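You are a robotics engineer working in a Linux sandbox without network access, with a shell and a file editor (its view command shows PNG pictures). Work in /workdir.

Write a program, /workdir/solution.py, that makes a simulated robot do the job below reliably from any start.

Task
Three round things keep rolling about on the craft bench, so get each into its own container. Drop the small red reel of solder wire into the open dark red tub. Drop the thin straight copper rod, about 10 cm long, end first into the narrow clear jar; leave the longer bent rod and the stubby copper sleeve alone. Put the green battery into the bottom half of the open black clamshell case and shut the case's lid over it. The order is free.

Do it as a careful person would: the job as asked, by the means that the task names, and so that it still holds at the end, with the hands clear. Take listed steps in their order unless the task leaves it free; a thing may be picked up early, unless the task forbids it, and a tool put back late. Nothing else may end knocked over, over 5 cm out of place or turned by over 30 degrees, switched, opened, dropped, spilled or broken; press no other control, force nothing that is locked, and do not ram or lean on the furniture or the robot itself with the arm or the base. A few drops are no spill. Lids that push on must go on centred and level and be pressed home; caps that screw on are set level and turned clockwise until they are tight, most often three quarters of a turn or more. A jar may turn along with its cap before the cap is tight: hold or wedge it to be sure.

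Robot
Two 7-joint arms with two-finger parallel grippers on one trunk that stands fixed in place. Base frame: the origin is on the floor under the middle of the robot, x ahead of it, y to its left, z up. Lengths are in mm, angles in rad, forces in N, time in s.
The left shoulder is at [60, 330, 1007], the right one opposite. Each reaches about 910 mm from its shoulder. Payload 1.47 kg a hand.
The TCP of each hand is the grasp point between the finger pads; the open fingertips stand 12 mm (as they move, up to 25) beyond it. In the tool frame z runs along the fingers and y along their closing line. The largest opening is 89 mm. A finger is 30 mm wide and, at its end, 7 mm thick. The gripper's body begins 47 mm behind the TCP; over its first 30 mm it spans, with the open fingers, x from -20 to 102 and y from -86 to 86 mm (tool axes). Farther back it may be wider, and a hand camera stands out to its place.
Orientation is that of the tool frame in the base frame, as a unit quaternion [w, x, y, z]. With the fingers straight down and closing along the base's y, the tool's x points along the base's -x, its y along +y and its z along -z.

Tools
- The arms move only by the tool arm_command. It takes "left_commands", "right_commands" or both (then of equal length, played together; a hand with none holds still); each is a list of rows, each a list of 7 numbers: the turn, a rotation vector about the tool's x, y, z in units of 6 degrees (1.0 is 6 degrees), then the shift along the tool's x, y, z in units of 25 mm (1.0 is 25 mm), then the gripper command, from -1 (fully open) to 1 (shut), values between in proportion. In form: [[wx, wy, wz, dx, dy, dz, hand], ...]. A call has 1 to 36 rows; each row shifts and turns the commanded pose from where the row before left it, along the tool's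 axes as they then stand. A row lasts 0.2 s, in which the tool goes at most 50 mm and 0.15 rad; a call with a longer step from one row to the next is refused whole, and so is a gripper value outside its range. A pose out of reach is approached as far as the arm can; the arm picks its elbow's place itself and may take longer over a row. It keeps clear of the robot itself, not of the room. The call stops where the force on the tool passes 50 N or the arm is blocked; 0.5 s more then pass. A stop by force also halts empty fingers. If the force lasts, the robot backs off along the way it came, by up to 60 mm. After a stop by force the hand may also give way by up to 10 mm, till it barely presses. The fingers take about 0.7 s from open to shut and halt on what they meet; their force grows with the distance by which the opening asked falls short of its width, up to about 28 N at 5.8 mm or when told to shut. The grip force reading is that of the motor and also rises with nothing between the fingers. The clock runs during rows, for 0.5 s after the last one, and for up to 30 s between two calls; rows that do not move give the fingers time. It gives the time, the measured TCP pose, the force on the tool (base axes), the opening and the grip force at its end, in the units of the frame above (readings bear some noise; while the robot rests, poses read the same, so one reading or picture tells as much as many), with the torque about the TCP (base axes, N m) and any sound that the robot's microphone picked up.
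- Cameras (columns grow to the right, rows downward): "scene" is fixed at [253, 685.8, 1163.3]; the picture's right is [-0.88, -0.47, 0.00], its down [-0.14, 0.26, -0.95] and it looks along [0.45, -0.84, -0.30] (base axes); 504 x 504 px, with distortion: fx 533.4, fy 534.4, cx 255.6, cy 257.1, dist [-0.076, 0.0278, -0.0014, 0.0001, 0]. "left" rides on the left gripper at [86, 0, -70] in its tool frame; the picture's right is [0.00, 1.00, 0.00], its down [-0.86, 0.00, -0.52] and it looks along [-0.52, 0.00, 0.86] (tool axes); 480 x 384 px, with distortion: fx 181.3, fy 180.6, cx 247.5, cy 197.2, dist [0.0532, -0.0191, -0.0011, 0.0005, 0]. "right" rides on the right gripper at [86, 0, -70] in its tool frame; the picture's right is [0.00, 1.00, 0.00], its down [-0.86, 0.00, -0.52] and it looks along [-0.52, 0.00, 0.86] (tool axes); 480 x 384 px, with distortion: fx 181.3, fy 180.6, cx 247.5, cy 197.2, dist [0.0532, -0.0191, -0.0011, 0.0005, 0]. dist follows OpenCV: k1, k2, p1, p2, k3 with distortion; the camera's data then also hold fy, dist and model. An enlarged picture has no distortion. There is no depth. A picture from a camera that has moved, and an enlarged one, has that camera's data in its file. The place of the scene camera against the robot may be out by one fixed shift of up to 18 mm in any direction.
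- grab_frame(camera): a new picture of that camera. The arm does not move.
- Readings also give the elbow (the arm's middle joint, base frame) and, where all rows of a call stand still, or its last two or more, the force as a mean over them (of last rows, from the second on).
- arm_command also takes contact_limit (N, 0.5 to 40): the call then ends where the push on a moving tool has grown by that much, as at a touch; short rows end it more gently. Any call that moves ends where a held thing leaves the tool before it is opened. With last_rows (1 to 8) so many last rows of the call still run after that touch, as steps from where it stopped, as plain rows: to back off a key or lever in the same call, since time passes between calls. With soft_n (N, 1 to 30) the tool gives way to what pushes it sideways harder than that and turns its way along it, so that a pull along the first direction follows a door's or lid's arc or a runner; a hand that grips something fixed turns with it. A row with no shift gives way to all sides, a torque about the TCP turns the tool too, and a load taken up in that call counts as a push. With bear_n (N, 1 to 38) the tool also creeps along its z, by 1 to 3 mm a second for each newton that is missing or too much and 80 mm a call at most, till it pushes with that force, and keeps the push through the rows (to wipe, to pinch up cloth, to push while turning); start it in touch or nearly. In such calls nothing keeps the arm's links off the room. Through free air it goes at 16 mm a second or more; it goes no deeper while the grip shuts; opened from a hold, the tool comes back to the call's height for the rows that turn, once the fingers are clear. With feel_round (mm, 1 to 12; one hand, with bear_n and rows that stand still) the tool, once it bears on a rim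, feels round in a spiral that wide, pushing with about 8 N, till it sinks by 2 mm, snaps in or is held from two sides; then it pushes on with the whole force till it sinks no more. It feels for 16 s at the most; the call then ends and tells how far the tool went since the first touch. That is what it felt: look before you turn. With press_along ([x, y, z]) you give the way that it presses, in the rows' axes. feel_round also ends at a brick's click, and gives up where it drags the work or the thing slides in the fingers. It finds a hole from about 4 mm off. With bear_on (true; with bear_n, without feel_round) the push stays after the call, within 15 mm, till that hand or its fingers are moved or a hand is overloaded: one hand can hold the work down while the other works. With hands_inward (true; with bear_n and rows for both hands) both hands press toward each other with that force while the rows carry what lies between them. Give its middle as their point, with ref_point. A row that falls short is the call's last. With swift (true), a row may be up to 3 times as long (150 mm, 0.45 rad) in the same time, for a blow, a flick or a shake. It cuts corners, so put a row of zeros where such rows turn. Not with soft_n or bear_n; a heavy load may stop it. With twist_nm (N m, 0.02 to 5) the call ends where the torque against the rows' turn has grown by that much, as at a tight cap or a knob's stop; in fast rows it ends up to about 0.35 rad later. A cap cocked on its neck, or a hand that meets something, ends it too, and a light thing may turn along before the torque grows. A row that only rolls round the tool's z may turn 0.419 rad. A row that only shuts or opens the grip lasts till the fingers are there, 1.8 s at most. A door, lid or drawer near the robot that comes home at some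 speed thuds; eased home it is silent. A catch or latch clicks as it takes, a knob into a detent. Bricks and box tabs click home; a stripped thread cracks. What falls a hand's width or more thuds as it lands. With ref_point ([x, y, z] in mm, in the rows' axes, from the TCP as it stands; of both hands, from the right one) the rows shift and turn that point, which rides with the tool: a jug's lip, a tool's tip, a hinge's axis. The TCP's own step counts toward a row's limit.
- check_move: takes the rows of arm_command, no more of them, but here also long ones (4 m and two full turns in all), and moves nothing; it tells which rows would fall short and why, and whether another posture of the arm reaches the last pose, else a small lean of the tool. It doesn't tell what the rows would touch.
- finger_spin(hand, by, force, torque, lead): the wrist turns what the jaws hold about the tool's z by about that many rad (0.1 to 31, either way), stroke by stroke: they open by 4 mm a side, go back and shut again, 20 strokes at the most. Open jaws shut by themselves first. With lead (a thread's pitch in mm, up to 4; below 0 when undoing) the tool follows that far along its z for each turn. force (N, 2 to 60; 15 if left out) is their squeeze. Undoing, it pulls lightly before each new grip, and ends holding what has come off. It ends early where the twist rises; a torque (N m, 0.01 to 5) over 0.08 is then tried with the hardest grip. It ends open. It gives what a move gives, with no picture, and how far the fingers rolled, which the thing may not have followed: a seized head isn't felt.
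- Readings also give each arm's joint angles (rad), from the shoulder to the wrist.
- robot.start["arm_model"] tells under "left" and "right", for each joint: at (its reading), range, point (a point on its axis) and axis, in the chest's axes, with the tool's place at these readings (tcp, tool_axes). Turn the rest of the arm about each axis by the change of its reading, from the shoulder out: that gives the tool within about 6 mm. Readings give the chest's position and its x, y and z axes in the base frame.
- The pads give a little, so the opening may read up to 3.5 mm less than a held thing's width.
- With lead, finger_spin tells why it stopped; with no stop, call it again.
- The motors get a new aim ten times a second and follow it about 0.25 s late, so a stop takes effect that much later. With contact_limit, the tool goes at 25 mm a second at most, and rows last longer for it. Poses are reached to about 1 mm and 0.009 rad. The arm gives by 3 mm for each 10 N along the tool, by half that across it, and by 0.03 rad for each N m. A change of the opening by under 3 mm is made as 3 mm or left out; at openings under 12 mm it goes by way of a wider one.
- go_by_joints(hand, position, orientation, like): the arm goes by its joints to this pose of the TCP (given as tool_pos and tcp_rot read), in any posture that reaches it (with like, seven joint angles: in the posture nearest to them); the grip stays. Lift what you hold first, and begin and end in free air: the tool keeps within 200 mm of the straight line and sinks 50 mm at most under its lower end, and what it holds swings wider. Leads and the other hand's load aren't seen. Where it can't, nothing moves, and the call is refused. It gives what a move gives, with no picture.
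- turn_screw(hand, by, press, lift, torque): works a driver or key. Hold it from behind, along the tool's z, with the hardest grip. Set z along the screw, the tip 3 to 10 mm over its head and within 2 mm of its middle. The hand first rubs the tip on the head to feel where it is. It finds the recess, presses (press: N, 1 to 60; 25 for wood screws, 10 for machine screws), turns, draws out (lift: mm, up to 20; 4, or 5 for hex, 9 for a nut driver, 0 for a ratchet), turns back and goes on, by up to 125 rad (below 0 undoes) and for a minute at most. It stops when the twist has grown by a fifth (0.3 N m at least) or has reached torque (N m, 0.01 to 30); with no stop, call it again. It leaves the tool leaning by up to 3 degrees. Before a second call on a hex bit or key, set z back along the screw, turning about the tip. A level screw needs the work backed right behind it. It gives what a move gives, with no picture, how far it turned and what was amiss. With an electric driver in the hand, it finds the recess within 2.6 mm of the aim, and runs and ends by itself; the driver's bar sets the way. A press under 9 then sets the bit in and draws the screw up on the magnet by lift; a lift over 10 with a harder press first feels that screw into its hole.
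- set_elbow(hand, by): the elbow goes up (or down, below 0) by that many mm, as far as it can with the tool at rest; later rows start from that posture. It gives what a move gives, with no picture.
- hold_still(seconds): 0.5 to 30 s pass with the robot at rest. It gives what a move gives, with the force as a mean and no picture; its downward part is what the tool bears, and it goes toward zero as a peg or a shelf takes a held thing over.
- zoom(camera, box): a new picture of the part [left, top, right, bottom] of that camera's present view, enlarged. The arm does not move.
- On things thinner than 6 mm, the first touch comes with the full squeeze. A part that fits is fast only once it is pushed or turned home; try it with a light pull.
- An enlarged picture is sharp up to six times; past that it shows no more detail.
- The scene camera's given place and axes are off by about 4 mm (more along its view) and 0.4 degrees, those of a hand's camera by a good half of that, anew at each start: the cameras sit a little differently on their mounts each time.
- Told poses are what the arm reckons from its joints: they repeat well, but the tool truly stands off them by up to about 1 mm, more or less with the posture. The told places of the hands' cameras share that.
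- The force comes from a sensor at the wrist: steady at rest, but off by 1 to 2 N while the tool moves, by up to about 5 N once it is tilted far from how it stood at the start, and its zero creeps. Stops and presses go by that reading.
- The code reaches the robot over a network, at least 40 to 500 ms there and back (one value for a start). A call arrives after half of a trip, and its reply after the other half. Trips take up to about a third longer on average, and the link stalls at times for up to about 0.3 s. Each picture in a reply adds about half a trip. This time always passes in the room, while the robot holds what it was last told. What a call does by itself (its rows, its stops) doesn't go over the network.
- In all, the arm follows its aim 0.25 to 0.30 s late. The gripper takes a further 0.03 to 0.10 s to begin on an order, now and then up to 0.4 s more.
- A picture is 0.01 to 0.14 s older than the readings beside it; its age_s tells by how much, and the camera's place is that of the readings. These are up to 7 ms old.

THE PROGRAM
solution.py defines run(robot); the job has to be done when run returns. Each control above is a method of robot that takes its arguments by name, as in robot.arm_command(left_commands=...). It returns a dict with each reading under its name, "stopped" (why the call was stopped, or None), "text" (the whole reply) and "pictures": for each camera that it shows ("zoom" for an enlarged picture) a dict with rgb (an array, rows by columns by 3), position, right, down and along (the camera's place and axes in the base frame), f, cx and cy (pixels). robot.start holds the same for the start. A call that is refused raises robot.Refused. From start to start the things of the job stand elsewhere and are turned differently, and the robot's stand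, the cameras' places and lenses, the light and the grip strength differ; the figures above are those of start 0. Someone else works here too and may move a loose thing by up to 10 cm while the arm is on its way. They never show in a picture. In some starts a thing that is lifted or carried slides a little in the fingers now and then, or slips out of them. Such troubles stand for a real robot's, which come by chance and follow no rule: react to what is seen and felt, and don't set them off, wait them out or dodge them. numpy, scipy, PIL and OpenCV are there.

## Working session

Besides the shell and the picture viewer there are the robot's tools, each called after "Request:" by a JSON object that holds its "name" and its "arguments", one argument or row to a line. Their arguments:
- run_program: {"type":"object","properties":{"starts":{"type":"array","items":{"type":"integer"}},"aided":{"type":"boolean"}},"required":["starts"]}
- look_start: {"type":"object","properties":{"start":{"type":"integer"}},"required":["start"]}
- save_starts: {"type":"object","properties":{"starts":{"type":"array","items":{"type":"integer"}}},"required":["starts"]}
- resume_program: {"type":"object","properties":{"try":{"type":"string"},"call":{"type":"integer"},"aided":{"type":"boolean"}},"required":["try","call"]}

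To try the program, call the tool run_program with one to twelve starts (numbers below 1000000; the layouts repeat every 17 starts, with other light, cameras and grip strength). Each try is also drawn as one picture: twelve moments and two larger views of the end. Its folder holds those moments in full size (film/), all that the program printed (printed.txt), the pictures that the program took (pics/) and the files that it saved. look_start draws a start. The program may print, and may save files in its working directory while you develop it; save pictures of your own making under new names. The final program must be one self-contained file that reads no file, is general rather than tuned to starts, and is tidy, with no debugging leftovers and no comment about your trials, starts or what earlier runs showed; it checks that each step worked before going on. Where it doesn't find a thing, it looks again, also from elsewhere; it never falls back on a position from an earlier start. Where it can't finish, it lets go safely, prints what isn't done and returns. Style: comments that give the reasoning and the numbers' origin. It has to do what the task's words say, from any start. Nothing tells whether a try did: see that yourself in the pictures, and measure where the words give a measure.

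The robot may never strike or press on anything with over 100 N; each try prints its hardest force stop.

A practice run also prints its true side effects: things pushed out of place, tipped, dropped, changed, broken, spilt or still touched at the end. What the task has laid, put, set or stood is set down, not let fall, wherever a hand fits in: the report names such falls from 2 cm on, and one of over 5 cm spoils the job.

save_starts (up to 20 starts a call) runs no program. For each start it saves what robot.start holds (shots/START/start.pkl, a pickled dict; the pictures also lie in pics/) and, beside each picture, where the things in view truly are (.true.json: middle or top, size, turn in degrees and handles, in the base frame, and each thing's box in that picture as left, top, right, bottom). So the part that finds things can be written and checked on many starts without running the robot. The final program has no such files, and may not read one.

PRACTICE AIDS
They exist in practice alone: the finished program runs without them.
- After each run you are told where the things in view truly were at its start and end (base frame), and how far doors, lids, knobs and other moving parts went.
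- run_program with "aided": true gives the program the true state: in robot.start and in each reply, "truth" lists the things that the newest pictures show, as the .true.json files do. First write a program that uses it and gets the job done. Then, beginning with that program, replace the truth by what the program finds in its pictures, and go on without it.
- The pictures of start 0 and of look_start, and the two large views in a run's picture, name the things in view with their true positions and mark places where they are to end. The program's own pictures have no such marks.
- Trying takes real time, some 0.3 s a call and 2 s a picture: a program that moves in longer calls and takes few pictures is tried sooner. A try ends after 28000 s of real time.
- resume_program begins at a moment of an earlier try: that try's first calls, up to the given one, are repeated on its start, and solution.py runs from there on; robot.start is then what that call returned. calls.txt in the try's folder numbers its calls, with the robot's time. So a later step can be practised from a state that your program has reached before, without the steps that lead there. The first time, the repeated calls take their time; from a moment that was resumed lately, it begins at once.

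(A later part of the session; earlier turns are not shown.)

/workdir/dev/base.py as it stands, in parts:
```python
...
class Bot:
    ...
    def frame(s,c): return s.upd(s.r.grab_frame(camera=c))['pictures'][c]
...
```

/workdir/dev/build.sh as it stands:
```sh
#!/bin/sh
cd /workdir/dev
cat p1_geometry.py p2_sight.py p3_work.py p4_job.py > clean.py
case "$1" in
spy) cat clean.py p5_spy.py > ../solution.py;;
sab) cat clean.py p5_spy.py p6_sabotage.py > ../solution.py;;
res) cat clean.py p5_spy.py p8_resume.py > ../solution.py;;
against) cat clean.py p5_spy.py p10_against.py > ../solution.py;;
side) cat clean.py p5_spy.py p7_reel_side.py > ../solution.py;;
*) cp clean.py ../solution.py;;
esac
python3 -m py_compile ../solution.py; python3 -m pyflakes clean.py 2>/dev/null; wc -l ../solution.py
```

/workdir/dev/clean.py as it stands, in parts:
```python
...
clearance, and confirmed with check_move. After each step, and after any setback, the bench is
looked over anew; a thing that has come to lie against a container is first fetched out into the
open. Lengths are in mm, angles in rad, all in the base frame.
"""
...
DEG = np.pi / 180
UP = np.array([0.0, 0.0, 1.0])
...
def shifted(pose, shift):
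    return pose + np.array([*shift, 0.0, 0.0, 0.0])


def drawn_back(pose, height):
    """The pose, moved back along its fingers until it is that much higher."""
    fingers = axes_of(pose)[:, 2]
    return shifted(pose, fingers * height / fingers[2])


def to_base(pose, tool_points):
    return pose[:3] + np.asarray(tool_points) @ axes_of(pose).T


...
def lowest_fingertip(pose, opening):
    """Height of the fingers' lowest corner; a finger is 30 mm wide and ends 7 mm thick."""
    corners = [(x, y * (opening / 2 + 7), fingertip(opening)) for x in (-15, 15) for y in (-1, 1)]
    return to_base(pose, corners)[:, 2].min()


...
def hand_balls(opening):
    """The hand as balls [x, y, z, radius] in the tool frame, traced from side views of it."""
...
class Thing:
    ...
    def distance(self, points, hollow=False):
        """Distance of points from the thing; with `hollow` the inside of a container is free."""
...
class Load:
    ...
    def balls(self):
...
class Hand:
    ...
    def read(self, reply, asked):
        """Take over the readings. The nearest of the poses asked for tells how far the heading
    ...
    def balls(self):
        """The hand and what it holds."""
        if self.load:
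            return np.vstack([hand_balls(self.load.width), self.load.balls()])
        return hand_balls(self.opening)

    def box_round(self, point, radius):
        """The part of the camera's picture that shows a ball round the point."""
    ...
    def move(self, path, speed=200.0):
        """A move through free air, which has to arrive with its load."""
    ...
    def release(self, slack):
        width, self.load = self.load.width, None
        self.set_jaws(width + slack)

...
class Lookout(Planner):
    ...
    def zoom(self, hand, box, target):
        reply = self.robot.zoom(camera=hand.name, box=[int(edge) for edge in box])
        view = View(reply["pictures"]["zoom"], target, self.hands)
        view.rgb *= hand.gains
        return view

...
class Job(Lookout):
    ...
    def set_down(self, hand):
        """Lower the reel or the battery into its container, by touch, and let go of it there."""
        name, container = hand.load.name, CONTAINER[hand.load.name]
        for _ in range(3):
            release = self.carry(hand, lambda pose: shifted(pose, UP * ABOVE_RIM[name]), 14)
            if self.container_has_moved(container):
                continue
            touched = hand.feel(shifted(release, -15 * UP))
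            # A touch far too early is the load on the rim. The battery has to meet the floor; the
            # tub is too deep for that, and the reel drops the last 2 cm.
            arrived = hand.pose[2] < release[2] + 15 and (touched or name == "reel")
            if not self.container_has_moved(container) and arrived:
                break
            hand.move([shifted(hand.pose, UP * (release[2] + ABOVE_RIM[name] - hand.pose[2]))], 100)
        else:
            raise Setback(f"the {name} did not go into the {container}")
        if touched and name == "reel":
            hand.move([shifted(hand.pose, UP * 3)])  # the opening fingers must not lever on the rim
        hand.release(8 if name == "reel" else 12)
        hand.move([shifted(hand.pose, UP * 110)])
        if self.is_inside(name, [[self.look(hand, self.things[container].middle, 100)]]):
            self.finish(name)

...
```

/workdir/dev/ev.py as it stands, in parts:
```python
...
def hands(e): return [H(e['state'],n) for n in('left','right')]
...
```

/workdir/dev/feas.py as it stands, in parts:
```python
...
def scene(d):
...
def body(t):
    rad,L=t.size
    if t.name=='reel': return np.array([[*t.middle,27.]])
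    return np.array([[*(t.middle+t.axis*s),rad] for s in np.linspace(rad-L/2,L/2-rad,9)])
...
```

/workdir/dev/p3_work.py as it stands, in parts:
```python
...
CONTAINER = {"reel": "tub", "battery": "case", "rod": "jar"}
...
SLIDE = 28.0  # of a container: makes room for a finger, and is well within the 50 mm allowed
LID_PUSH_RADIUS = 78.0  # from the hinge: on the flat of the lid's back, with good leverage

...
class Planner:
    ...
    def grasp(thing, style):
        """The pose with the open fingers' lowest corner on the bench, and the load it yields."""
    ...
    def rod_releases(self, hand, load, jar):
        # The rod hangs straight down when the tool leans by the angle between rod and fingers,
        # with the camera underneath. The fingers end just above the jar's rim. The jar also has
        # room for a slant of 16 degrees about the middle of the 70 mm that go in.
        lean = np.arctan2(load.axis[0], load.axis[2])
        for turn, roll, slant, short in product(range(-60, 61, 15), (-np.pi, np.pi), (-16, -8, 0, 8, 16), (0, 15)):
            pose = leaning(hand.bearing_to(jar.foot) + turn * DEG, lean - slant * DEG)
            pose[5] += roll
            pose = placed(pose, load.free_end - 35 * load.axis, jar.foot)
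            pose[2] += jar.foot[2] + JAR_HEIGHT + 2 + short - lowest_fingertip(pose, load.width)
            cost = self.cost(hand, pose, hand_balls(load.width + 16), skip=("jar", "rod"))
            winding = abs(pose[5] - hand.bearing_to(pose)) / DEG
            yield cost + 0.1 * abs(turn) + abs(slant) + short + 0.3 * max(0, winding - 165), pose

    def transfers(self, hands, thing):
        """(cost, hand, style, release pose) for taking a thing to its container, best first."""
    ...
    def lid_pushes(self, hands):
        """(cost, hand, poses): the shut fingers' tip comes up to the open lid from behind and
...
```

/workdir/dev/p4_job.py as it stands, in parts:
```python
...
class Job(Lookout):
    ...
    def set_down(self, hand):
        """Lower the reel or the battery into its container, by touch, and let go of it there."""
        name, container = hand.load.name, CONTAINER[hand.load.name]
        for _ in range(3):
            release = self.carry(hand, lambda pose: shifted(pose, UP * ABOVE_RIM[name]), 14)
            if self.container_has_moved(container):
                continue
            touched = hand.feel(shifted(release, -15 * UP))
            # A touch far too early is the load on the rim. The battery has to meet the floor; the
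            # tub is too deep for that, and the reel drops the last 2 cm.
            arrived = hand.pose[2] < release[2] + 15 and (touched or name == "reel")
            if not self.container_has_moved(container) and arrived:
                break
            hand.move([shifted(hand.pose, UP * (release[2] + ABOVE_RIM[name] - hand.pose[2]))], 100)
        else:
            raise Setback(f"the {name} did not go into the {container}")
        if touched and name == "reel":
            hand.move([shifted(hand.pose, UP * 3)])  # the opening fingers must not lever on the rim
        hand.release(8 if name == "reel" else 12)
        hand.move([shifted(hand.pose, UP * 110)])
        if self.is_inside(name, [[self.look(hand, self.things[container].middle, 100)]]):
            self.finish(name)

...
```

Request:
{"name": "run_program", "arguments": {
  "starts": [177,178,180,181,182,183],
  "aided": true
}}

```text
start 177: the program ran to its end; ended at 419 s after 236 calls; force stops 0; side effects: none; picture: runs/035_start177/film.png
truly, at the start (base frame, mm): solder wire reel middle [609.0, -95.0, 739.0], turned -180.0 degrees; dark red tub middle [740.0, 100.0, 767.0], turned -180.0 degrees; rechargeable battery middle [610.0, 40.0, 732.0], turned -180.0 degrees; shell case top [746.0, -186.0, 727.0], turned -162.0 degrees; short copper rod middle [680.0, -35.0, 728.0], turned -180.0 degrees; clear parts jar middle [800.0, -30.0, 771.0], turned -180.0 degrees; clamshell case lid middle [771.0, -263.0, 809.0], turned to 95.0 degrees (shut 0.0, open 95.0)
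truly, at the end (base frame, mm): solder wire reel middle [744.0, 97.0, 743.0], turned -161.0 degrees; dark red tub middle [740.0, 99.0, 767.0], turned 179.0 degrees; rechargeable battery middle [758.0, -221.0, 734.0], turned -125.0 degrees; short copper rod middle [796.0, -24.0, 779.0], turned -34.0 degrees; clear parts jar middle [800.0, -30.0, 771.0], turned -180.0 degrees; clamshell case lid middle [758.0, -215.0, 779.0], turned to -0.0 degrees (shut 0.0, open 95.0); copper sleeve middle [630.0, -340.0, 729.0], turned -180.0 degrees; black clamshell case middle [758.0, -216.0, 739.0], turned -160.0 degrees; grey bench mat middle [802.0, 203.0, 724.0], turned -180.0 degrees; pliers middle [698.0, -452.0, 731.0], turned -175.0 degrees; 45 mm steel nail middle [725.0, 433.0, 728.0], turned 150.0 degrees; bent copper rod middle [839.0, 244.0, 727.0], turned 176.0 degrees
truly, parts that move: clamshell case lid turns from 0 (shut) to 95 (open) degrees: 95 at the start, -0 to 95 on the way, -0 at the end
SABOTAGE battery [683.  45.] 0 True
   now [675.0, 44.0, 732.0] 179.0 tub [740.0, 99.0, 767.0] nudged [-0. -0.] call 66
SABOTAGE rod [ 736. -105.] 44 True
   now [739.0, -103.0, 728.0] -136.0 tub [740.0, 99.0, 767.0] nudged [-0. -0.] call 178

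start 178: the program ran to its end; ended at 411 s after 259 calls; force stops 0; side effects: clear cup tipped; clear cup was pushed out of place; clear cup was dropped, not set down; picture: runs/035_start178/film.png
truly, at the start (base frame, mm): solder wire reel middle [609.0, -45.0, 739.0], turned 180.0 degrees; dark red tub middle [740.0, 150.0, 767.0], turned 180.0 degrees; rechargeable battery middle [610.0, 90.0, 732.0], turned 180.0 degrees; shell case top [746.0, -136.0, 727.0], turned -162.0 degrees; short copper rod middle [680.0, 15.0, 728.0], turned 180.0 degrees; clear parts jar middle [800.0, 20.0, 771.0], turned 180.0 degrees; clamshell case lid middle [770.0, -214.0, 809.0], turned to 95.0 degrees (shut 0.0, open 95.0); copper sleeve middle [630.0, -290.0, 729.0], turned 180.0 degrees
truly, at the end (base frame, mm): solder wire reel middle [760.0, 142.0, 743.0], turned -126.0 degrees; dark red tub middle [740.0, 149.0, 767.0], turned 179.0 degrees; rechargeable battery middle [708.0, -146.0, 734.0], turned 146.0 degrees; short copper rod middle [733.0, -331.0, 731.0], turned -104.0 degrees; clear parts jar middle [734.0, -316.0, 748.0], turned -13.0 degrees; clamshell case lid middle [746.0, -136.0, 779.0], turned to -0.0 degrees (shut 0.0, open 95.0); copper sleeve middle [630.0, -287.0, 729.0], turned 180.0 degrees; cross screwdriver middle [670.0, -500.0, 738.0], turned -176.0 degrees; pliers middle [698.0, -403.0, 731.0], turned -175.0 degrees
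truly, parts that move: clamshell case lid turns from 0 (shut) to 95 (open) degrees: 95 at the start, -0 to 95 on the way, -0 at the end
SABOTAGE battery [671.  32.] 1 True
Starting over: the fingers missed the battery
SABOTAGE rod [728. -58.] 15 True
   now [729.0, -57.0, 728.0] -165.0 tub [740.0, 149.0, 767.0] nudged [-0. -0.] call 145
Not done: the rod is not in the jar.

start 180: the program ran to its end; ended at 599 s after 312 calls; force stops 0; side effects: none; picture: runs/035_start180/film.png
truly, at the start (base frame, mm): solder wire reel middle [609.0, -45.0, 739.0], turned 180.0 degrees; dark red tub middle [740.0, 150.0, 767.0], turned 180.0 degrees; rechargeable battery middle [610.0, 90.0, 732.0], turned 180.0 degrees; shell case top [746.0, -136.0, 727.0], turned -162.0 degrees; short copper rod middle [680.0, 15.0, 728.0], turned 180.0 degrees; clear parts jar middle [800.0, 20.0, 771.0], turned 180.0 degrees; clamshell case lid middle [770.0, -214.0, 809.0], turned to 95.0 degrees (shut 0.0, open 95.0); copper sleeve middle [630.0, -290.0, 729.0], turned 180.0 degrees
truly, at the end (base frame, mm): solder wire reel middle [747.0, 143.0, 743.0], turned -124.0 degrees; dark red tub middle [741.0, 149.0, 767.0], turned 179.0 degrees; rechargeable battery middle [745.0, -143.0, 734.0], turned -124.0 degrees; short copper rod middle [800.0, 19.0, 779.0], turned -129.0 degrees; clear parts jar middle [800.0, 20.0, 771.0], turned 180.0 degrees; clamshell case lid middle [746.0, -135.0, 779.0], turned to -0.0 degrees (shut 0.0, open 95.0); copper sleeve middle [630.0, -290.0, 729.0], turned 180.0 degrees; black clamshell case middle [746.0, -136.0, 739.0], turned -162.0 degrees; pliers middle [698.0, -403.0, 731.0], turned -175.0 degrees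; grey bench mat middle [802.0, 253.0, 724.0], turned 180.0 degrees; cross screwdriver middle [670.0, -500.0, 738.0], turned -176.0 degrees; bent copper rod middle [839.0, 293.0, 727.0], turned 176.0 degrees
truly, parts that move: clamshell case lid turns from 0 (shut) to 95 (open) degrees: 95 at the start, -0 to 95 on the way, -0 at the end
SABOTAGE battery [673. 109.] -48 True
   now [669.0, 113.0, 732.0] 129.0 tub [741.0, 149.0, 767.0] nudged [-0. -0.] call 67
SABOTAGE rod [712.  63.] -61 True
   STOPPED 269 stopped in row 3 (left hand): the held thing left the tool; the commanded pose is now the measured one
Starting over: the rod slipped out of the fingers

start 181: the program ran to its end; ended at 454 s after 245 calls; force stops 0; side effects: none; picture: runs/035_start181/film.png
truly, at the start (base frame, mm): solder wire reel middle [609.0, -45.0, 739.0], turned 180.0 degrees; dark red tub middle [740.0, 150.0, 767.0], turned 180.0 degrees; rechargeable battery middle [610.0, 90.0, 732.0], turned 180.0 degrees; shell case top [746.0, -136.0, 727.0], turned -162.0 degrees; short copper rod middle [680.0, 15.0, 728.0], turned 180.0 degrees; clear parts jar middle [800.0, 20.0, 771.0], turned 180.0 degrees; clamshell case lid middle [770.0, -214.0, 809.0], turned to 95.0 degrees (shut 0.0, open 95.0); copper sleeve middle [630.0, -290.0, 729.0], turned 180.0 degrees
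truly, at the end (base frame, mm): solder wire reel middle [743.0, 139.0, 743.0], turned -131.0 degrees; dark red tub middle [741.0, 147.0, 767.0], turned 178.0 degrees; rechargeable battery middle [739.0, -140.0, 734.0], turned -124.0 degrees; short copper rod middle [798.0, 15.0, 779.0], turned -113.0 degrees; clear parts jar middle [800.0, 20.0, 771.0], turned 180.0 degrees; clamshell case lid middle [746.0, -135.0, 779.0], turned to -0.0 degrees (shut 0.0, open 95.0); copper sleeve middle [630.0, -290.0, 729.0], turned 180.0 degrees; black clamshell case middle [746.0, -136.0, 739.0], turned -162.0 degrees; pliers middle [698.0, -403.0, 731.0], turned -175.0 degrees; grey bench mat middle [802.0, 253.0, 724.0], turned 180.0 degrees; cross screwdriver middle [670.0, -500.0, 738.0], turned -176.0 degrees; bent copper rod middle [839.0, 293.0, 727.0], turned 176.0 degrees
truly, parts that move: clamshell case lid turns from 0 (shut) to 95 (open) degrees: 95 at the start, -0 to 95 on the way, -0 at the end
SABOTAGE battery [653. 134.] 68 True
   now [651.0, 127.0, 732.0] -113.0 tub [741.0, 147.0, 767.0] nudged [-0. -0.] call 67
SABOTAGE rod [698. -61.] 51 True
   now [697.0, -62.0, 728.0] -131.0 tub [741.0, 147.0, 767.0] nudged [-0. -0.] call 180

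start 182: the program ran to its end; ended at 479 s after 265 calls; force stops 0; side effects: none; picture: runs/035_start182/film.png
truly, at the start (base frame, mm): solder wire reel middle [609.0, 5.0, 739.0], turned 180.0 degrees; dark red tub middle [740.0, 200.0, 767.0], turned 180.0 degrees; rechargeable battery middle [610.0, 140.0, 732.0], turned 180.0 degrees; shell case top [746.0, -86.0, 727.0], turned -162.0 degrees; short copper rod middle [680.0, 65.0, 728.0], turned 180.0 degrees; clear parts jar middle [800.0, 70.0, 771.0], turned 180.0 degrees; clamshell case lid middle [771.0, -164.0, 809.0], turned to 95.0 degrees (shut 0.0, open 95.0)
truly, at the end (base frame, mm): solder wire reel middle [735.0, 203.0, 743.0], turned -131.0 degrees; dark red tub middle [740.0, 200.0, 767.0], turned -180.0 degrees; rechargeable battery middle [744.0, -88.0, 734.0], turned -120.0 degrees; shell case top [746.0, -86.0, 727.0], turned -162.0 degrees; short copper rod middle [802.0, 71.0, 779.0], turned -77.0 degrees; clear parts jar middle [800.0, 70.0, 771.0], turned 180.0 degrees; clamshell case lid middle [746.0, -85.0, 779.0], turned to -0.0 degrees (shut 0.0, open 95.0); copper sleeve middle [630.0, -240.0, 729.0], turned 180.0 degrees; pliers middle [698.0, -353.0, 731.0], turned -175.0 degrees; black clamshell case middle [746.0, -86.0, 739.0], turned -162.0 degrees; cross screwdriver middle [670.0, -450.0, 738.0], turned -176.0 degrees; grey bench mat middle [802.0, 303.0, 724.0], turned 180.0 degrees
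truly, parts that move: clamshell case lid turns from 0 (shut) to 95 (open) degrees: 95 at the start, -0 to 95 on the way, -0 at the end
SABOTAGE battery [659. 191.] 62 True
   now [656.0, 186.0, 732.0] -119.0 tub [740.0, 200.0, 767.0] nudged [-0. -0.] call 67
SABOTAGE rod [708.  -2.] 56 True
   now [709.0, -2.0, 728.0] -123.0 tub [740.0, 200.0, 767.0] nudged [-0. -0.] call 200

start 183: the program ran to its end; ended at 386 s after 237 calls; force stops 0; side effects: none; picture: runs/035_start183/film.png
truly, at the start (base frame, mm): solder wire reel middle [609.0, 55.0, 739.0], turned 180.0 degrees; dark red tub middle [740.0, 250.0, 767.0], turned 180.0 degrees; rechargeable battery middle [610.0, 190.0, 732.0], turned 180.0 degrees; shell case top [746.0, -36.0, 727.0], turned -162.0 degrees; short copper rod middle [680.0, 115.0, 728.0], turned 180.0 degrees; clear parts jar middle [800.0, 120.0, 771.0], turned 180.0 degrees; clamshell case lid middle [771.0, -114.0, 809.0], turned to 95.0 degrees (shut 0.0, open 95.0); copper sleeve middle [630.0, -190.0, 729.0], turned 180.0 degrees; black clamshell case middle [746.0, -36.0, 739.0], turned -162.0 degrees; pliers middle [698.0, -303.0, 731.0], turned -175.0 degrees
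truly, at the end (base frame, mm): solder wire reel middle [745.0, 248.0, 743.0], turned -136.0 degrees; dark red tub middle [740.0, 250.0, 767.0], turned 180.0 degrees; rechargeable battery middle [742.0, -35.0, 734.0], turned 152.0 degrees; shell case top [746.0, -36.0, 727.0], turned -162.0 degrees; short copper rod middle [799.0, 119.0, 779.0], turned -138.0 degrees; clear parts jar middle [800.0, 120.0, 771.0], turned 180.0 degrees; clamshell case lid middle [746.0, -35.0, 779.0], turned to -0.0 degrees (shut 0.0, open 95.0); copper sleeve middle [630.0, -190.0, 729.0], turned 180.0 degrees; pliers middle [698.0, -303.0, 731.0], turned -175.0 degrees; cross screwdriver middle [670.0, -400.0, 738.0], turned -176.0 degrees; black clamshell case middle [746.0, -36.0, 739.0], turned -162.0 degrees; grey bench mat middle [802.0, 353.0, 724.0], turned 180.0 degrees
truly, parts that move: clamshell case lid turns from 0 (shut) to 95 (open) degrees: 95 at the start, -0 to 95 on the way, -0 at the end
SABOTAGE battery [663. 222.] 3 True
   now [660.0, 223.0, 732.0] -177.0 tub [740.0, 250.0, 767.0] nudged [-0. -0.] call 66
SABOTAGE rod [708.  54.] 59 True
   STOPPED 167 stopped in row 5 (left hand): the held thing left the tool; the commanded pose is now the measured one
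Starting over: the rod slipped out of the fingers
Starting over: the rod slipped out of the fingers
   STOPPED 191 stopped in row 1 (right hand): the held thing left the tool; the commanded pose is now the measured one
Starting over: the right hand was stopped: stopped in row 1 (right hand): the held thing left the tool; the commanded pose is now the measured one
```

```bash
cd /workdir; awk '$1>=145' runs/035_start178/notes.txt | grep -v "loc <gen\|loc sightings\|is_inside" | cut -c1-170 | head -90; sed -n 145,235p runs/035_start178/calls.txt | grep -v zoom | tr '\n' ';'
```

```text
145 SABOTAGED
149  loc case_is_open case  2 12 0.26 next 0.00 [ 9 14] -3
149  loc case_is_open case  2 12 0.35 next 0.00 [-11   5] 14
153  injar 0.09
153  approach rod 0 None
153  approach rod 0 None
158  feel travel right False dz -0.5 tip 790.3 w 0.0 [ -0.  -0. -76.]
159  feel slide right True dz 11.1 tip 731.9 w 0.0 [  0.   0. -76.]
161    MOVED short copper rod [729.0, -57.0, 728.0] -> [648.0, -79.0, 726.0] -168.0 1
161  feel slide right False dz -2.1 tip 729.7 w 0.0 [  0.   0. -77.]
170  loc case_is_open case  2 12 0.28 next 0.00 [-6 11] 7
170  loc case_is_open case  2 12 0.38 next 0.00 [-9  4] 11
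174  injar 0.06
178  approach rod 56 ('right', [0, 24, 0], 24, -37)
179  loc has_moved rod lying 1 9 0.90 next 0.00 [ 3 -1] 12
179  loc has_moved rod lying 1 130 0.90 next 0.53 [ 3 -1] 12
181  feel pick_up right True dz 17.0 tip 723.7 w 29.9 [24.  5. 13.]
187  loc has_moved jar  1 9 0.53 next 0.00 [ 6 -7] 0
187  loc has_moved jar  1 130 0.53 next 0.22 [ 6 -7] 0
187  held 0.76 tip change [-1. -0. -1.] angle 24 err [1. 1. 2.] (73.0, 89)
188  feel insert_rod right False dz 0.4 tip 877.3 w 6.0 [ 65.  12. 190.]
189  feel insert_rod right False dz -0.3 tip 857.0 w 6.0 [ 65.  11. 190.]
190  loc has_moved jar  1 9 0.38 next 0.00 [ 6 -7] 0
190  loc has_moved jar  1 130 0.38 next 0.22 [ 6 -7] 0
190  held 0.82 tip change [-2.  0. -2.] angle 22 err [1. 1. 4.] (68.0, 89)
191  feel insert_rod right False dz -0.4 tip 817.4 w 6.0 [ 65.  12. 190.]
192    MOVED short copper rod [803.0, 16.0, 806.0] -> [802.0, 14.0, 780.0] -110.0 92
193    MOVED short copper rod [802.0, 14.0, 780.0] -> [801.0, 14.0, 819.0] -120.0 92
193    MOVED clear parts jar [799.0, 18.0, 772.0] -> [799.0, 18.0, 811.0] 180.0 2
195    MOVED short copper rod [801.0, 13.0, 819.0] -> [713.0, -329.0, 732.0] -102.0 117
195    MOVED clear parts jar [800.0, 18.0, 811.0] -> [717.0, -311.0, 748.0] -13.0 90
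195    HEARD thud
196    MOVED short copper rod [713.0, -329.0, 732.0] -> [725.0, -331.0, 732.0] -101.0 63
196    MOVED clear parts jar [717.0, -311.0, 748.0] -> [729.0, -314.0, 748.0] -13.0 90
197    MOVED short copper rod [725.0, -331.0, 732.0] -> [733.0, -331.0, 731.0] -104.0 165
197    MOVED clear parts jar [729.0, -314.0, 748.0] -> [734.0, -316.0, 748.0] -13.0 91
201  loc case_is_open case  2 12 0.26 next 0.00 [4 2] 26
201  loc case_is_open case  2 12 0.37 next 0.00 [-9  3] 12
215  injar 0.03
223  loc case_is_open case  2 12 0.29 next 0.00 [-3 11] 23
223  loc case_is_open case  2 12 0.41 next 0.00 [11  2] 17
237  injar 0.02
245  loc case_is_open case  2 12 0.10 next 0.00 [-7 21] 39
245  loc case_is_open case  2 12 0.46 next 0.00 [-20 -13] 23
259  injar 0.12
154 278.9 s check_move;155 282.0 s arm_command;156 282.1 s check_move;157 287.8 s arm_command;158 289.3 s arm_command;159 293.1 s arm_command;160 294.1 s arm_command;161 299.4 s arm_command;162 301.5 s arm_command;163 301.6 s check_move;164 307.1 s arm_command;165 307.3 s check_move;166 310.4 s arm_command;175 320.3 s check_move;176 323.8 s arm_command;177 324.0 s check_move;178 327.1 s arm_command;180 328.3 s arm_command;181 333.0 s arm_command;182 333.9 s arm_command;183 335.6 s arm_command;184 336.9 s arm_command;185 337.1 s check_move;186 344.2 s arm_command;188 346.9 s arm_command;189 348.6 s arm_command;191 351.6 s arm_command;192 353.2 s arm_command;193 354.2 s arm_command;194 354.4 s check_move;195 361.6 s arm_command;196 361.7 s check_move;197 365.2 s arm_command;216 377.7 s check_move;217 380.0 s arm_command;218 380.1 s check_move;219 382.2 s arm_command;
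```

View /workdir/runs/035_start178/film.png

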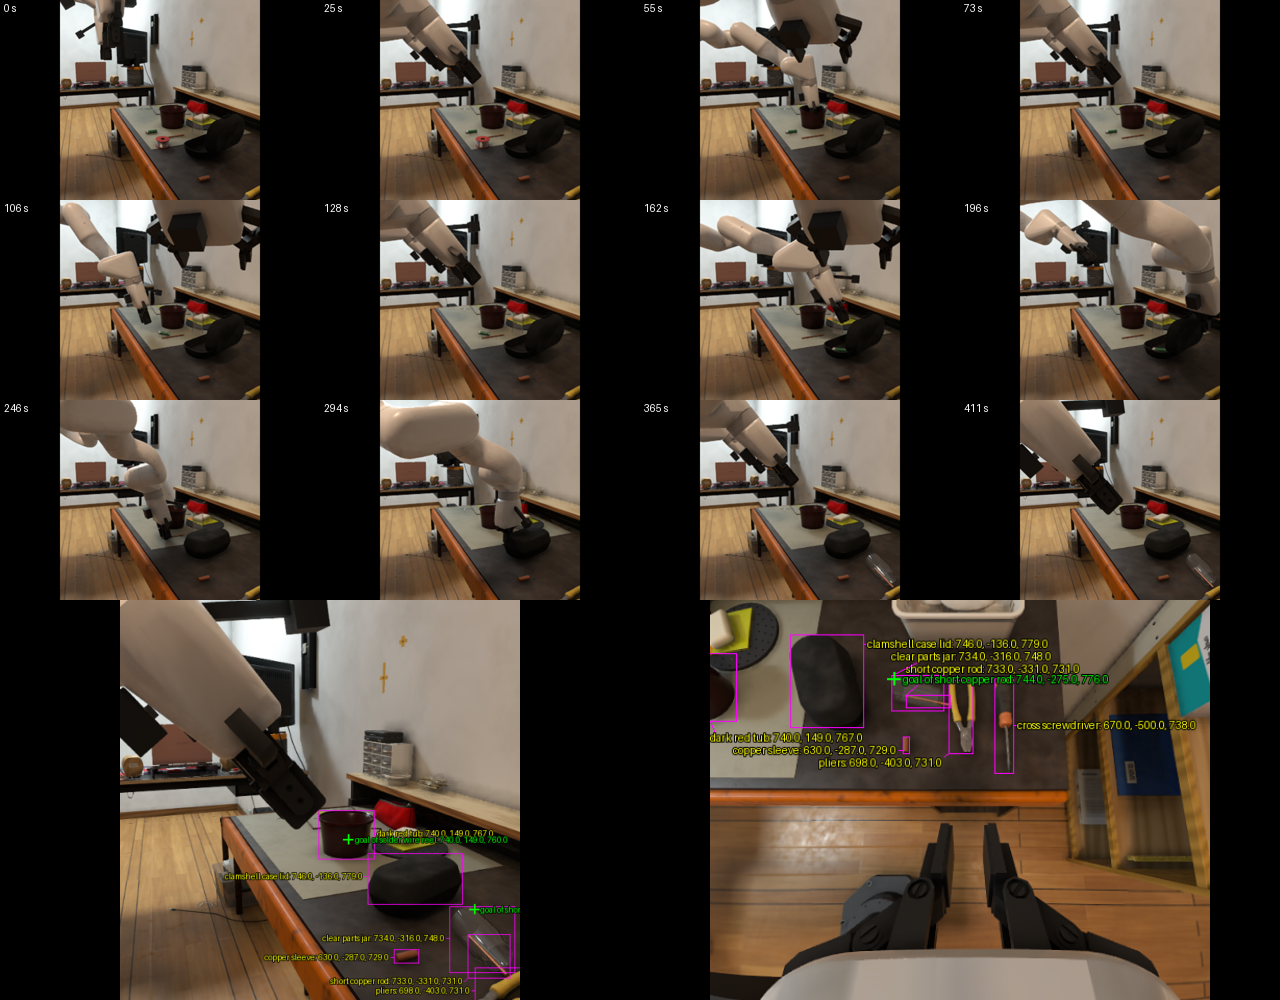

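```bash
cd /workdir; cat > dev/p9_show.py <<'EOF'


def run(robot):
    from PIL import Image
    s=robot.start
    print(s['text'][:900])
    st=dict(robot.hold_still(seconds=0.5)); st['pictures']={h:robot.grab_frame(camera=h)['pictures'][h] for h in('left','right')}
    st['arm_model']={'left':{'point':[[60,330,0]]},'right':{'point':[[60,-330,0]]}}
    robot.start=st; J=Job(robot)
    for h in J.hands:
        Image.fromarray(robot.zoom(camera=h.name,box=[int(e) for e in h.box_round(np.array([800,18,850.]),50)])['pictures']['zoom']['rgb']).save(f'x_{h.name}.png')
    p=robot.grab_frame(camera='scene')['pictures']['scene']; d=np.array([800,18,850.])-p['position']; z=d@p['along']
    u,v=p['cx']+p['f']*(d@p['right'])/z,p['cy']+p['f']*(d@p['down'])/z
    Image.fromarray(robot.zoom(camera='scene',box=[int(u-42),int(v-42),int(u+42),int(v+42)])['pictures']['zoom']['rgb']).save('x_scene.png')
    print(lowest_fingertip(J.hands[1].pose,J.hands[1].width))
EOF
cat dev/clean.py dev/p9_show.py > solution.py; grep -h "feel insert_rod" runs/03[2-5]*/notes.txt | awk '{print $9}' | sort -n | awk '$1<840' | tr '\n' ' '
```

```text
816.2 817.4 817.9 818.0 818.2 818.4 818.8 818.8 819.0 819.1 819.1 819.5 819.5 819.7 819.7 833.0 833.4 834.0 
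```

Request:
{"name": "resume_program", "arguments": {
  "try": "035_start178",
  "call": 193,
  "aided": true
}}

```text
start 178: the program ran to its end; ended at 357 s after 7 calls; force stops 0; side effects: clear cup is still touched; picture: runs/036_start178/film.png
truly, at the start (base frame, mm): solder wire reel middle [609.0, -45.0, 739.0], turned 180.0 degrees; dark red tub middle [740.0, 150.0, 767.0], turned 180.0 degrees; rechargeable battery middle [610.0, 90.0, 732.0], turned 180.0 degrees; shell case top [746.0, -136.0, 727.0], turned -162.0 degrees; short copper rod middle [680.0, 15.0, 728.0], turned 180.0 degrees; clear parts jar middle [800.0, 20.0, 771.0], turned 180.0 degrees; clamshell case lid middle [770.0, -214.0, 809.0], turned to 95.0 degrees (shut 0.0, open 95.0); copper sleeve middle [630.0, -290.0, 729.0], turned 180.0 degrees
truly, at the end (base frame, mm): solder wire reel middle [760.0, 142.0, 743.0], turned -126.0 degrees; dark red tub middle [740.0, 149.0, 767.0], turned 179.0 degrees; short copper rod middle [793.0, 13.0, 818.0], turned -164.0 degrees; clear parts jar middle [800.0, 18.0, 811.0], turned 180.0 degrees; clamshell case lid middle [746.0, -136.0, 779.0], turned to -0.0 degrees (shut 0.0, open 95.0); black clamshell case middle [746.0, -137.0, 739.0], turned -162.0 degrees; round soldering plate middle [900.0, 115.0, 728.0], turned 180.0 degrees; white polishing bar middle [902.0, 147.0, 747.0], turned -152.0 degrees; yellow sandpaper packet middle [905.0, 145.0, 733.0], turned -172.0 degrees; grey bench mat middle [802.0, 253.0, 724.0], turned 180.0 degrees; bent copper rod middle [839.0, 293.0, 727.0], turned 176.0 degrees; steel scriber middle [974.0, 274.0, 769.0], turned 161.0 degrees; black pin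 vice middle [984.0, 273.0, 768.0], turned -177.0 degrees; bag of brass rods middle [1055.0, 245.0, 857.0], turned 180.0 degrees; copper sleeve middle [630.0, -290.0, 729.0], turned 180.0 degrees; 35 mm steel nail middle [679.0, 496.0, 728.0], turned 180.0 degrees
truly, parts that move: clamshell case lid turns from 0 (shut) to 95 (open) degrees: 95 at the start, -0 to 95 on the way, -0 at the end
time: 354.2
left_tool_pos: [595.5, 306.4, 1055.1]
left_tcp_rot: [0.151, 0.846, -0.309, 0.408]
left_contact_force: [0.2, 0.2, -0.4]
left_torque: [-0.05, 0.01, -0.05]
left_gripper_width: 25.5
left_grip_force: 0.1
left_joint angles: [1.311, -0.73, -1.276, 2.321, -0.187, 0.363, -0.688]
left_elbow: [60.8, 521.1, 1235.0]
right_tool_pos: [778.8, 12.8, 880.6]
right_tcp_rot: [0.542, -0.074, 0.836, 0.049]
right_contact_force: [-1.0, 0.5, -1.7]
right_torque: [0.06, -0.19, -0.06]
right_gripper_width: 19.5
right_grip_force: 0.0
right_joint angles: [0.407, 0.866, 0.054, 1.311, -2.171, 0.311, -0.874]
right_elbow: [294.8, -226.1, 1157.0]
right joints allow a turn about the tool's z of: [5.061, -3.665]
chest position: [0.2, 0.1, 1007.1]
chest axes: [[1.0, 0.0, 0.0], [0.0, 1.0, 0.0], [0.0, 0.0, 1.0]]
856.753331347185
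```

```bash
cd /workdir; python3 -c "
from PIL import Image
ims=[Image.open(f'runs/036_start178/x_{c}.png') for c in ('scene','left','right')]
W=Image.new('RGB',(1470,504))
W.paste(ims[0],(0,0));W.paste(ims[1],(505,0));W.paste(ims[2],(990,0));W.save('dev/m.png')"
```

```text
(no output)
```

View /workdir/dev/m.png

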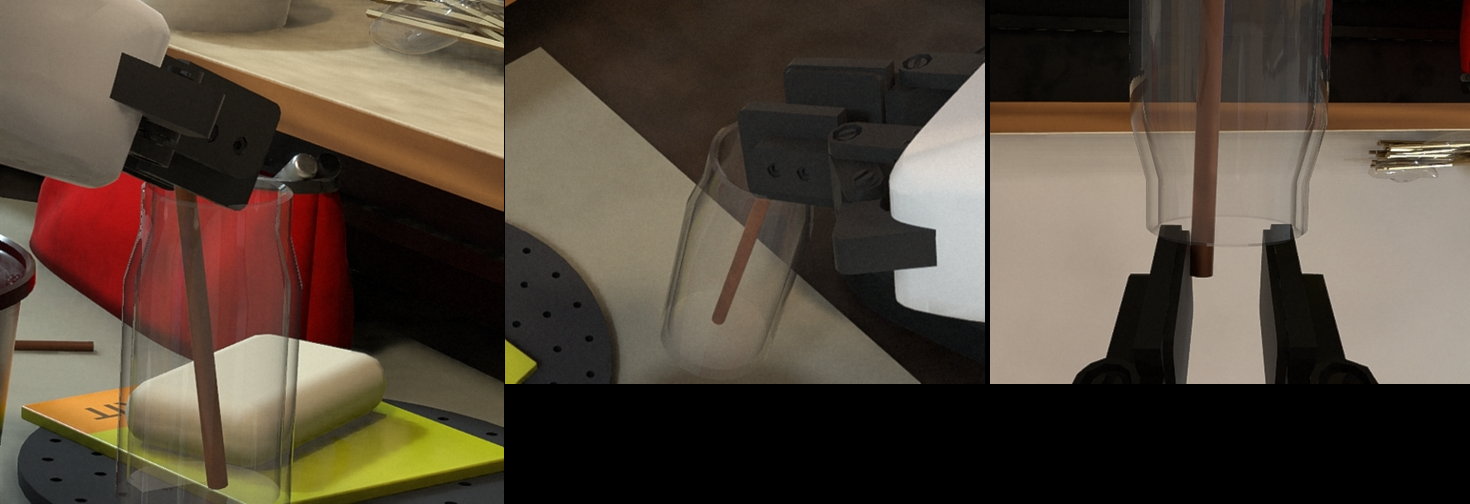

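```bash
cd /workdir/dev; python3 - <<'EOF'
def sub(f,a,b,n=1):
    s=open(f).read(); assert s.count(a)==n,(f,a,s.count(a)); open(f,'w').write(s.replace(a,b))
sub('p3_work.py','''LID_PUSH_RADIUS = 78.0''','''# Fingers that open inside the jar's mouth would take the jar with them. They stay this far above
# it: 4 mm for the error of the bench's height, 3 for that of their corners, and 2 to spare.
OVER_MOUTH = 9.0
LID_PUSH_RADIUS = 78.0''')
sub('p3_work.py','''        # with the camera underneath. The fingers end just above the jar's rim. The jar also has
        # room for a slant of 16 degrees about the middle of the 70 mm that go in.''','''        # with the camera underneath. The jar also has room for a slant of 16 degrees about the
        # middle of the part that goes in.''')
sub('p3_work.py','''(-16, -8, 0, 8, 16), (0, 15)):''','''(-16, -8, 0, 8, 16), (0, 8)):''')
sub('p3_work.py','''JAR_HEIGHT + 2 + short -''','''JAR_HEIGHT + OVER_MOUTH + short -''')
sub('p3_work.py','''hand_balls(load.width + 16), skip=("jar", "rod"))''','''hand_balls(load.width + 9), skip=("jar", "rod"))''')
sub('p4_job.py','''            hand.move([shifted(hand.pose, UP * 3)])
        hand.release(14)
''','''            hand.move([shifted(hand.pose, UP * OVER_MOUTH)])
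        hand.release(9)  # the fingers then span 29 mm, too little to wedge in the mouth of 36
''')
EOF
cat margins.py | head -40; grep -n "free_end - 35" p3_work.py
```

```text
import sys,glob,re,collections,numpy as np
D=collections.defaultdict(list)
for f in sorted(sum((glob.glob(f'/workdir/runs/{p}/notes.txt') for p in sys.argv[1:]),[])):
    run=f.split('/')[-2]; L=open(f).read().split('\n')
    for a,b in zip(L,L[1:]):
        m=re.match(r'(\d+)  loc has_moved (\w+) (lying)? (\d) 9 (\S+)',a); k=re.match(r'(\d+)  loc has_moved (\w+) (lying)? (\d) 130 (\S+) next (\S+)',b)
        if m and k: D[m[2]].append((round(max(float(k[6]),0)-float(m[5]),2),round(float(k[5])-float(m[5]),2),float(m[5]),run[4:],m[1]))
for k,v in D.items(): print(k,sorted(v)[::-1][:4],'|',sorted(v,key=lambda a:-a[1])[:3])
159:            pose = placed(pose, load.free_end - 35 * load.axis, jar.foot)
```

```bash
cd /workdir/dev; ./build.sh; head -30 feas.py
```

```text
1421 ../solution.py
import sys,pickle,time
exec(open('/workdir/dev/clean.py').read())
np.set_printoptions(suppress=True,precision=1,linewidth=200)
class R: pass
r=R(); r.start=pickle.load(open('/workdir/shots/0/start.pkl','rb'))
hands=[Hand(r,'left'),Hand(r,'right')]
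rng=np.random.default_rng(int(sys.argv[3]) if len(sys.argv)>3 else 0)
AT=len(sys.argv)>4
def scene(d):
    P=Job(r); P.bench=724.
    P.things={'reel':Thing('reel',np.array([609,-45,724.])+d),'tub':Thing('tub',np.array([740,150,724.])+d),'jar':Thing('jar',np.array([800,20,724.])+d),'case':Thing('case',np.array([746,-136,724.])+d,18*DEG),'battery':Thing('battery',np.array([610,90,724.])+d,0,True),'rod':Thing('rod',np.array([680,15,724.])+d,0,True)}
    P.homes={k:replace(t,foot=t.foot.copy()) for k,t in P.things.items()}
    def slide(c,goal):
        o=cheapest({'tub':P.tub_strokes,'case':P.case_strokes}.get(c.name,P.bar_strokes)(hands,c,goal))
        P.how+=c.name+('' if o else '(cannot)')+'+'
        if o: c.foot=goal
        return bool(o)
    P.slide=slide; P.how=''
    return P
def body(t):
    rad,L=t.size
    if t.name=='reel': return np.array([[*t.middle,27.]])
    return np.array([[*(t.middle+t.axis*s),rad] for s in np.linspace(rad-L/2,L/2-rad,9)])
def gap_of(P,u):
    b=body(u); return min((o.distance(b[:,:3])-b[:,3]).min()+({'rod':7,'battery':6,'reel':1}[name] if k=='case' else 0) for k,o in P.things.items() if k!=name)
name=sys.argv[1]; N=int(sys.argv[2]); bad=[]; n=0
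while n<N:
    d=np.array([rng.choice([0,0,50]),rng.choice([0,0,-50,50,100]),0.]); P=scene(d); t=P.things[name]
    if name!='reel': P.things.pop('reel')
    if name=='rod': P.things.pop('battery'); P.things['case'].lid=0.
```

```bash
cd /workdir/dev; cat > audit.py <<'EOF'
import sys,pickle
src=open('/workdir/dev/feas.py').read().split("def body(t)")[0]
sys.argv=sys.argv[:1]; exec(src)
def gaps(P,pose,balls,skip=(),hollow=None):
    c=to_base(pose,balls[:,:3]); return {k:round(float((t.distance(c,k==hollow)-balls[:,3]).min())) for k,t in P.things.items() if k not in skip and (t.distance(c,k==hollow)-balls[:,3]).min()<22}
for d in [(0,0),(0,-50),(0,50),(0,100),(50,0),(50,-50),(50,50),(50,100)]:
    P=scene(np.array([*d,0.])); print(d)
    for name in ('reel','battery','lid','rod'):
        if name=='lid':
            c,h,arc=P.lid_pushes(hands)[0]; print('  lid',h.name,round(c),gaps(P,arc[0],hand_balls(0)),[gaps(P,p,hand_balls(0),('case',)) for p in arc[3::4]]); P.things['case'].lid=0.; continue
        t=P.things[name]; c,h,s,rel=P.transfers(hands,t)[0]; g,l=P.grasp(t,s)
        print('  ',name,h.name,round(c),'lean',round(s.lean/DEG),'grasp',[gaps(P,drawn_back(g,k),hand_balls(l.width+s.slack),(name,)) for k in(0,70)],'release',np.round(rel[3:]/DEG),round(lowest_fingertip(rel,l.width)-724),gaps(P,rel,hand_balls(l.width+10),(name,),CONTAINER[name]))
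        P.things.pop(name)
EOF
OMP_NUM_THREADS=1 python3 audit.py
```

```text
(0, 0)
   reel left 9 lean 10 grasp [{'rod': 12}, {}] release [ 10.  -3. -15.] 24 {'tub': -3}
   battery right 14 lean 10 grasp [{'tub': 19}, {}] release [15.  2. 57.] 5 {'case': 15}
  lid right 6 {'case': 13} [{}, {}, {}]
   rod left 11 lean 10 grasp [{}, {}] release [  79.  -11. -188.] 101 {'jar': 10}
(0, -50)
   reel left 8 lean 10 grasp [{'rod': 12}, {}] release [  9.  -3. -19.] 24 {'tub': -3}
   battery right 14 lean 10 grasp [{'tub': 19}, {}] release [16.  1. 53.] 5 {'case': 14}
  lid right 7 {'case': 13} [{}, {}, {}]
   rod right 11 lean 10 grasp [{}, {}] release [ 79.  10. 187.] 101 {'jar': 10}
(0, 50)
   reel left 4 lean 0 grasp [{}, {}] release [  0.   0. -11.] 26 {'tub': -3}
   battery right 14 lean 10 grasp [{'tub': 19}, {}] release [15.  3. 61.] 2 {'case': 15}
  lid right 6 {'case': 13} [{}, {}, {}]
   rod left 11 lean 10 grasp [{}, {}] release [  80.   -6. -184.] 101 {'jar': 10}
(0, 100)
   reel left 3 lean 0 grasp [{'rod': 20}, {}] release [ 0.  0. -7.] 26 {'tub': -3}
   battery left 14 lean 31 grasp [{}, {}] release [ 27. -15. -28.] 7 {'case': 16}
  lid right 6 {'case': 13} [{}, {}, {}]
   rod left 10 lean 10 grasp [{}, {}] release [  80.   -1. -181.] 101 {'jar': 10}
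(50, 0)
   reel left 13 lean 17 grasp [{'rod': 12}, {}] release [ 17.  -4. -14.] 23 {'tub': -5}
   battery right 18 lean 10 grasp [{'tub': 19}, {}] release [16.  1. 56.] 2 {'case': 14}
  lid right 10 {'case': 13} [{}, {}, {}]
   rod left 11 lean 10 grasp [{}, {}] release [  79.   -9. -186.] 101 {'jar': 10}
(50, -50)
   reel left 17 lean 24 grasp [{'rod': 12}, {}] release [ 23.  -7. -17.] 22 {'tub': -7}
   battery right 14 lean 10 grasp [{'tub': 19}, {}] release [16.  0. 52.] 5 {'case': 14}
  lid right 10 {'case': 13} [{}, {}, {}]
   rod right 11 lean 10 grasp [{}, {}] release [ 80.   8. 186.] 101 {'jar': 10}
(50, 50)
   reel left 13 lean 17 grasp [{'rod': 12}, {}] release [ 17.  -3. -10.] 23 {'tub': -5}
   battery right 18 lean 31 grasp [{}, {}] release [ 29. -11. -22.] 7 {'case': 16}
  lid right 9 {'case': 13} [{}, {}, {}]
   rod left 10 lean 10 grasp [{}, {}] release [  80.   -4. -183.] 101 {'jar': 10}
(50, 100)
   reel left 10 lean 10 grasp [{'rod': 12}, {}] release [10. -1. -6.] 24 {'tub': -3}
   battery left 15 lean 31 grasp [{}, {}] release [ 28. -14. -26.] 7 {'case': 16}
  lid right 10 {'case': 12} [{}, {}, {}]
   rod left 10 lean 10 grasp [{}, {}] release [  80.    0. -180.] 101 {'jar': 10}
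```

```bash
cd /workdir/dev; python3 - <<'EOF'
def sub(f,a,b,n=1):
    s=open(f).read(); assert s.count(a)==n,(f,a,s.count(a)); open(f,'w').write(s.replace(a,b))
sub('p4_job.py','''            hand.move([shifted(hand.pose, UP * 3)])  # the opening fingers must not lever on the rim''','''            hand.move([shifted(hand.pose, UP * 5)])  # the opening fingers must not wedge in the rim''')
sub('p1_geometry.py','''looked over anew; a thing that has come to lie against a container is first fetched out into the
open. Lengths are in mm, angles in rad, all in the base frame.''','''looked over anew. A thing that has come to lie against a container is first fetched out into the
open, or the container is slid back a little. Lengths are in mm, angles in rad, all in the base
frame.''')
EOF
./build.sh; awk 'length>120' clean.py; cp clean.py clean_v4.py; cmp clean.py ../solution.py && echo clean
```

```text
1422 ../solution.py
clean
```

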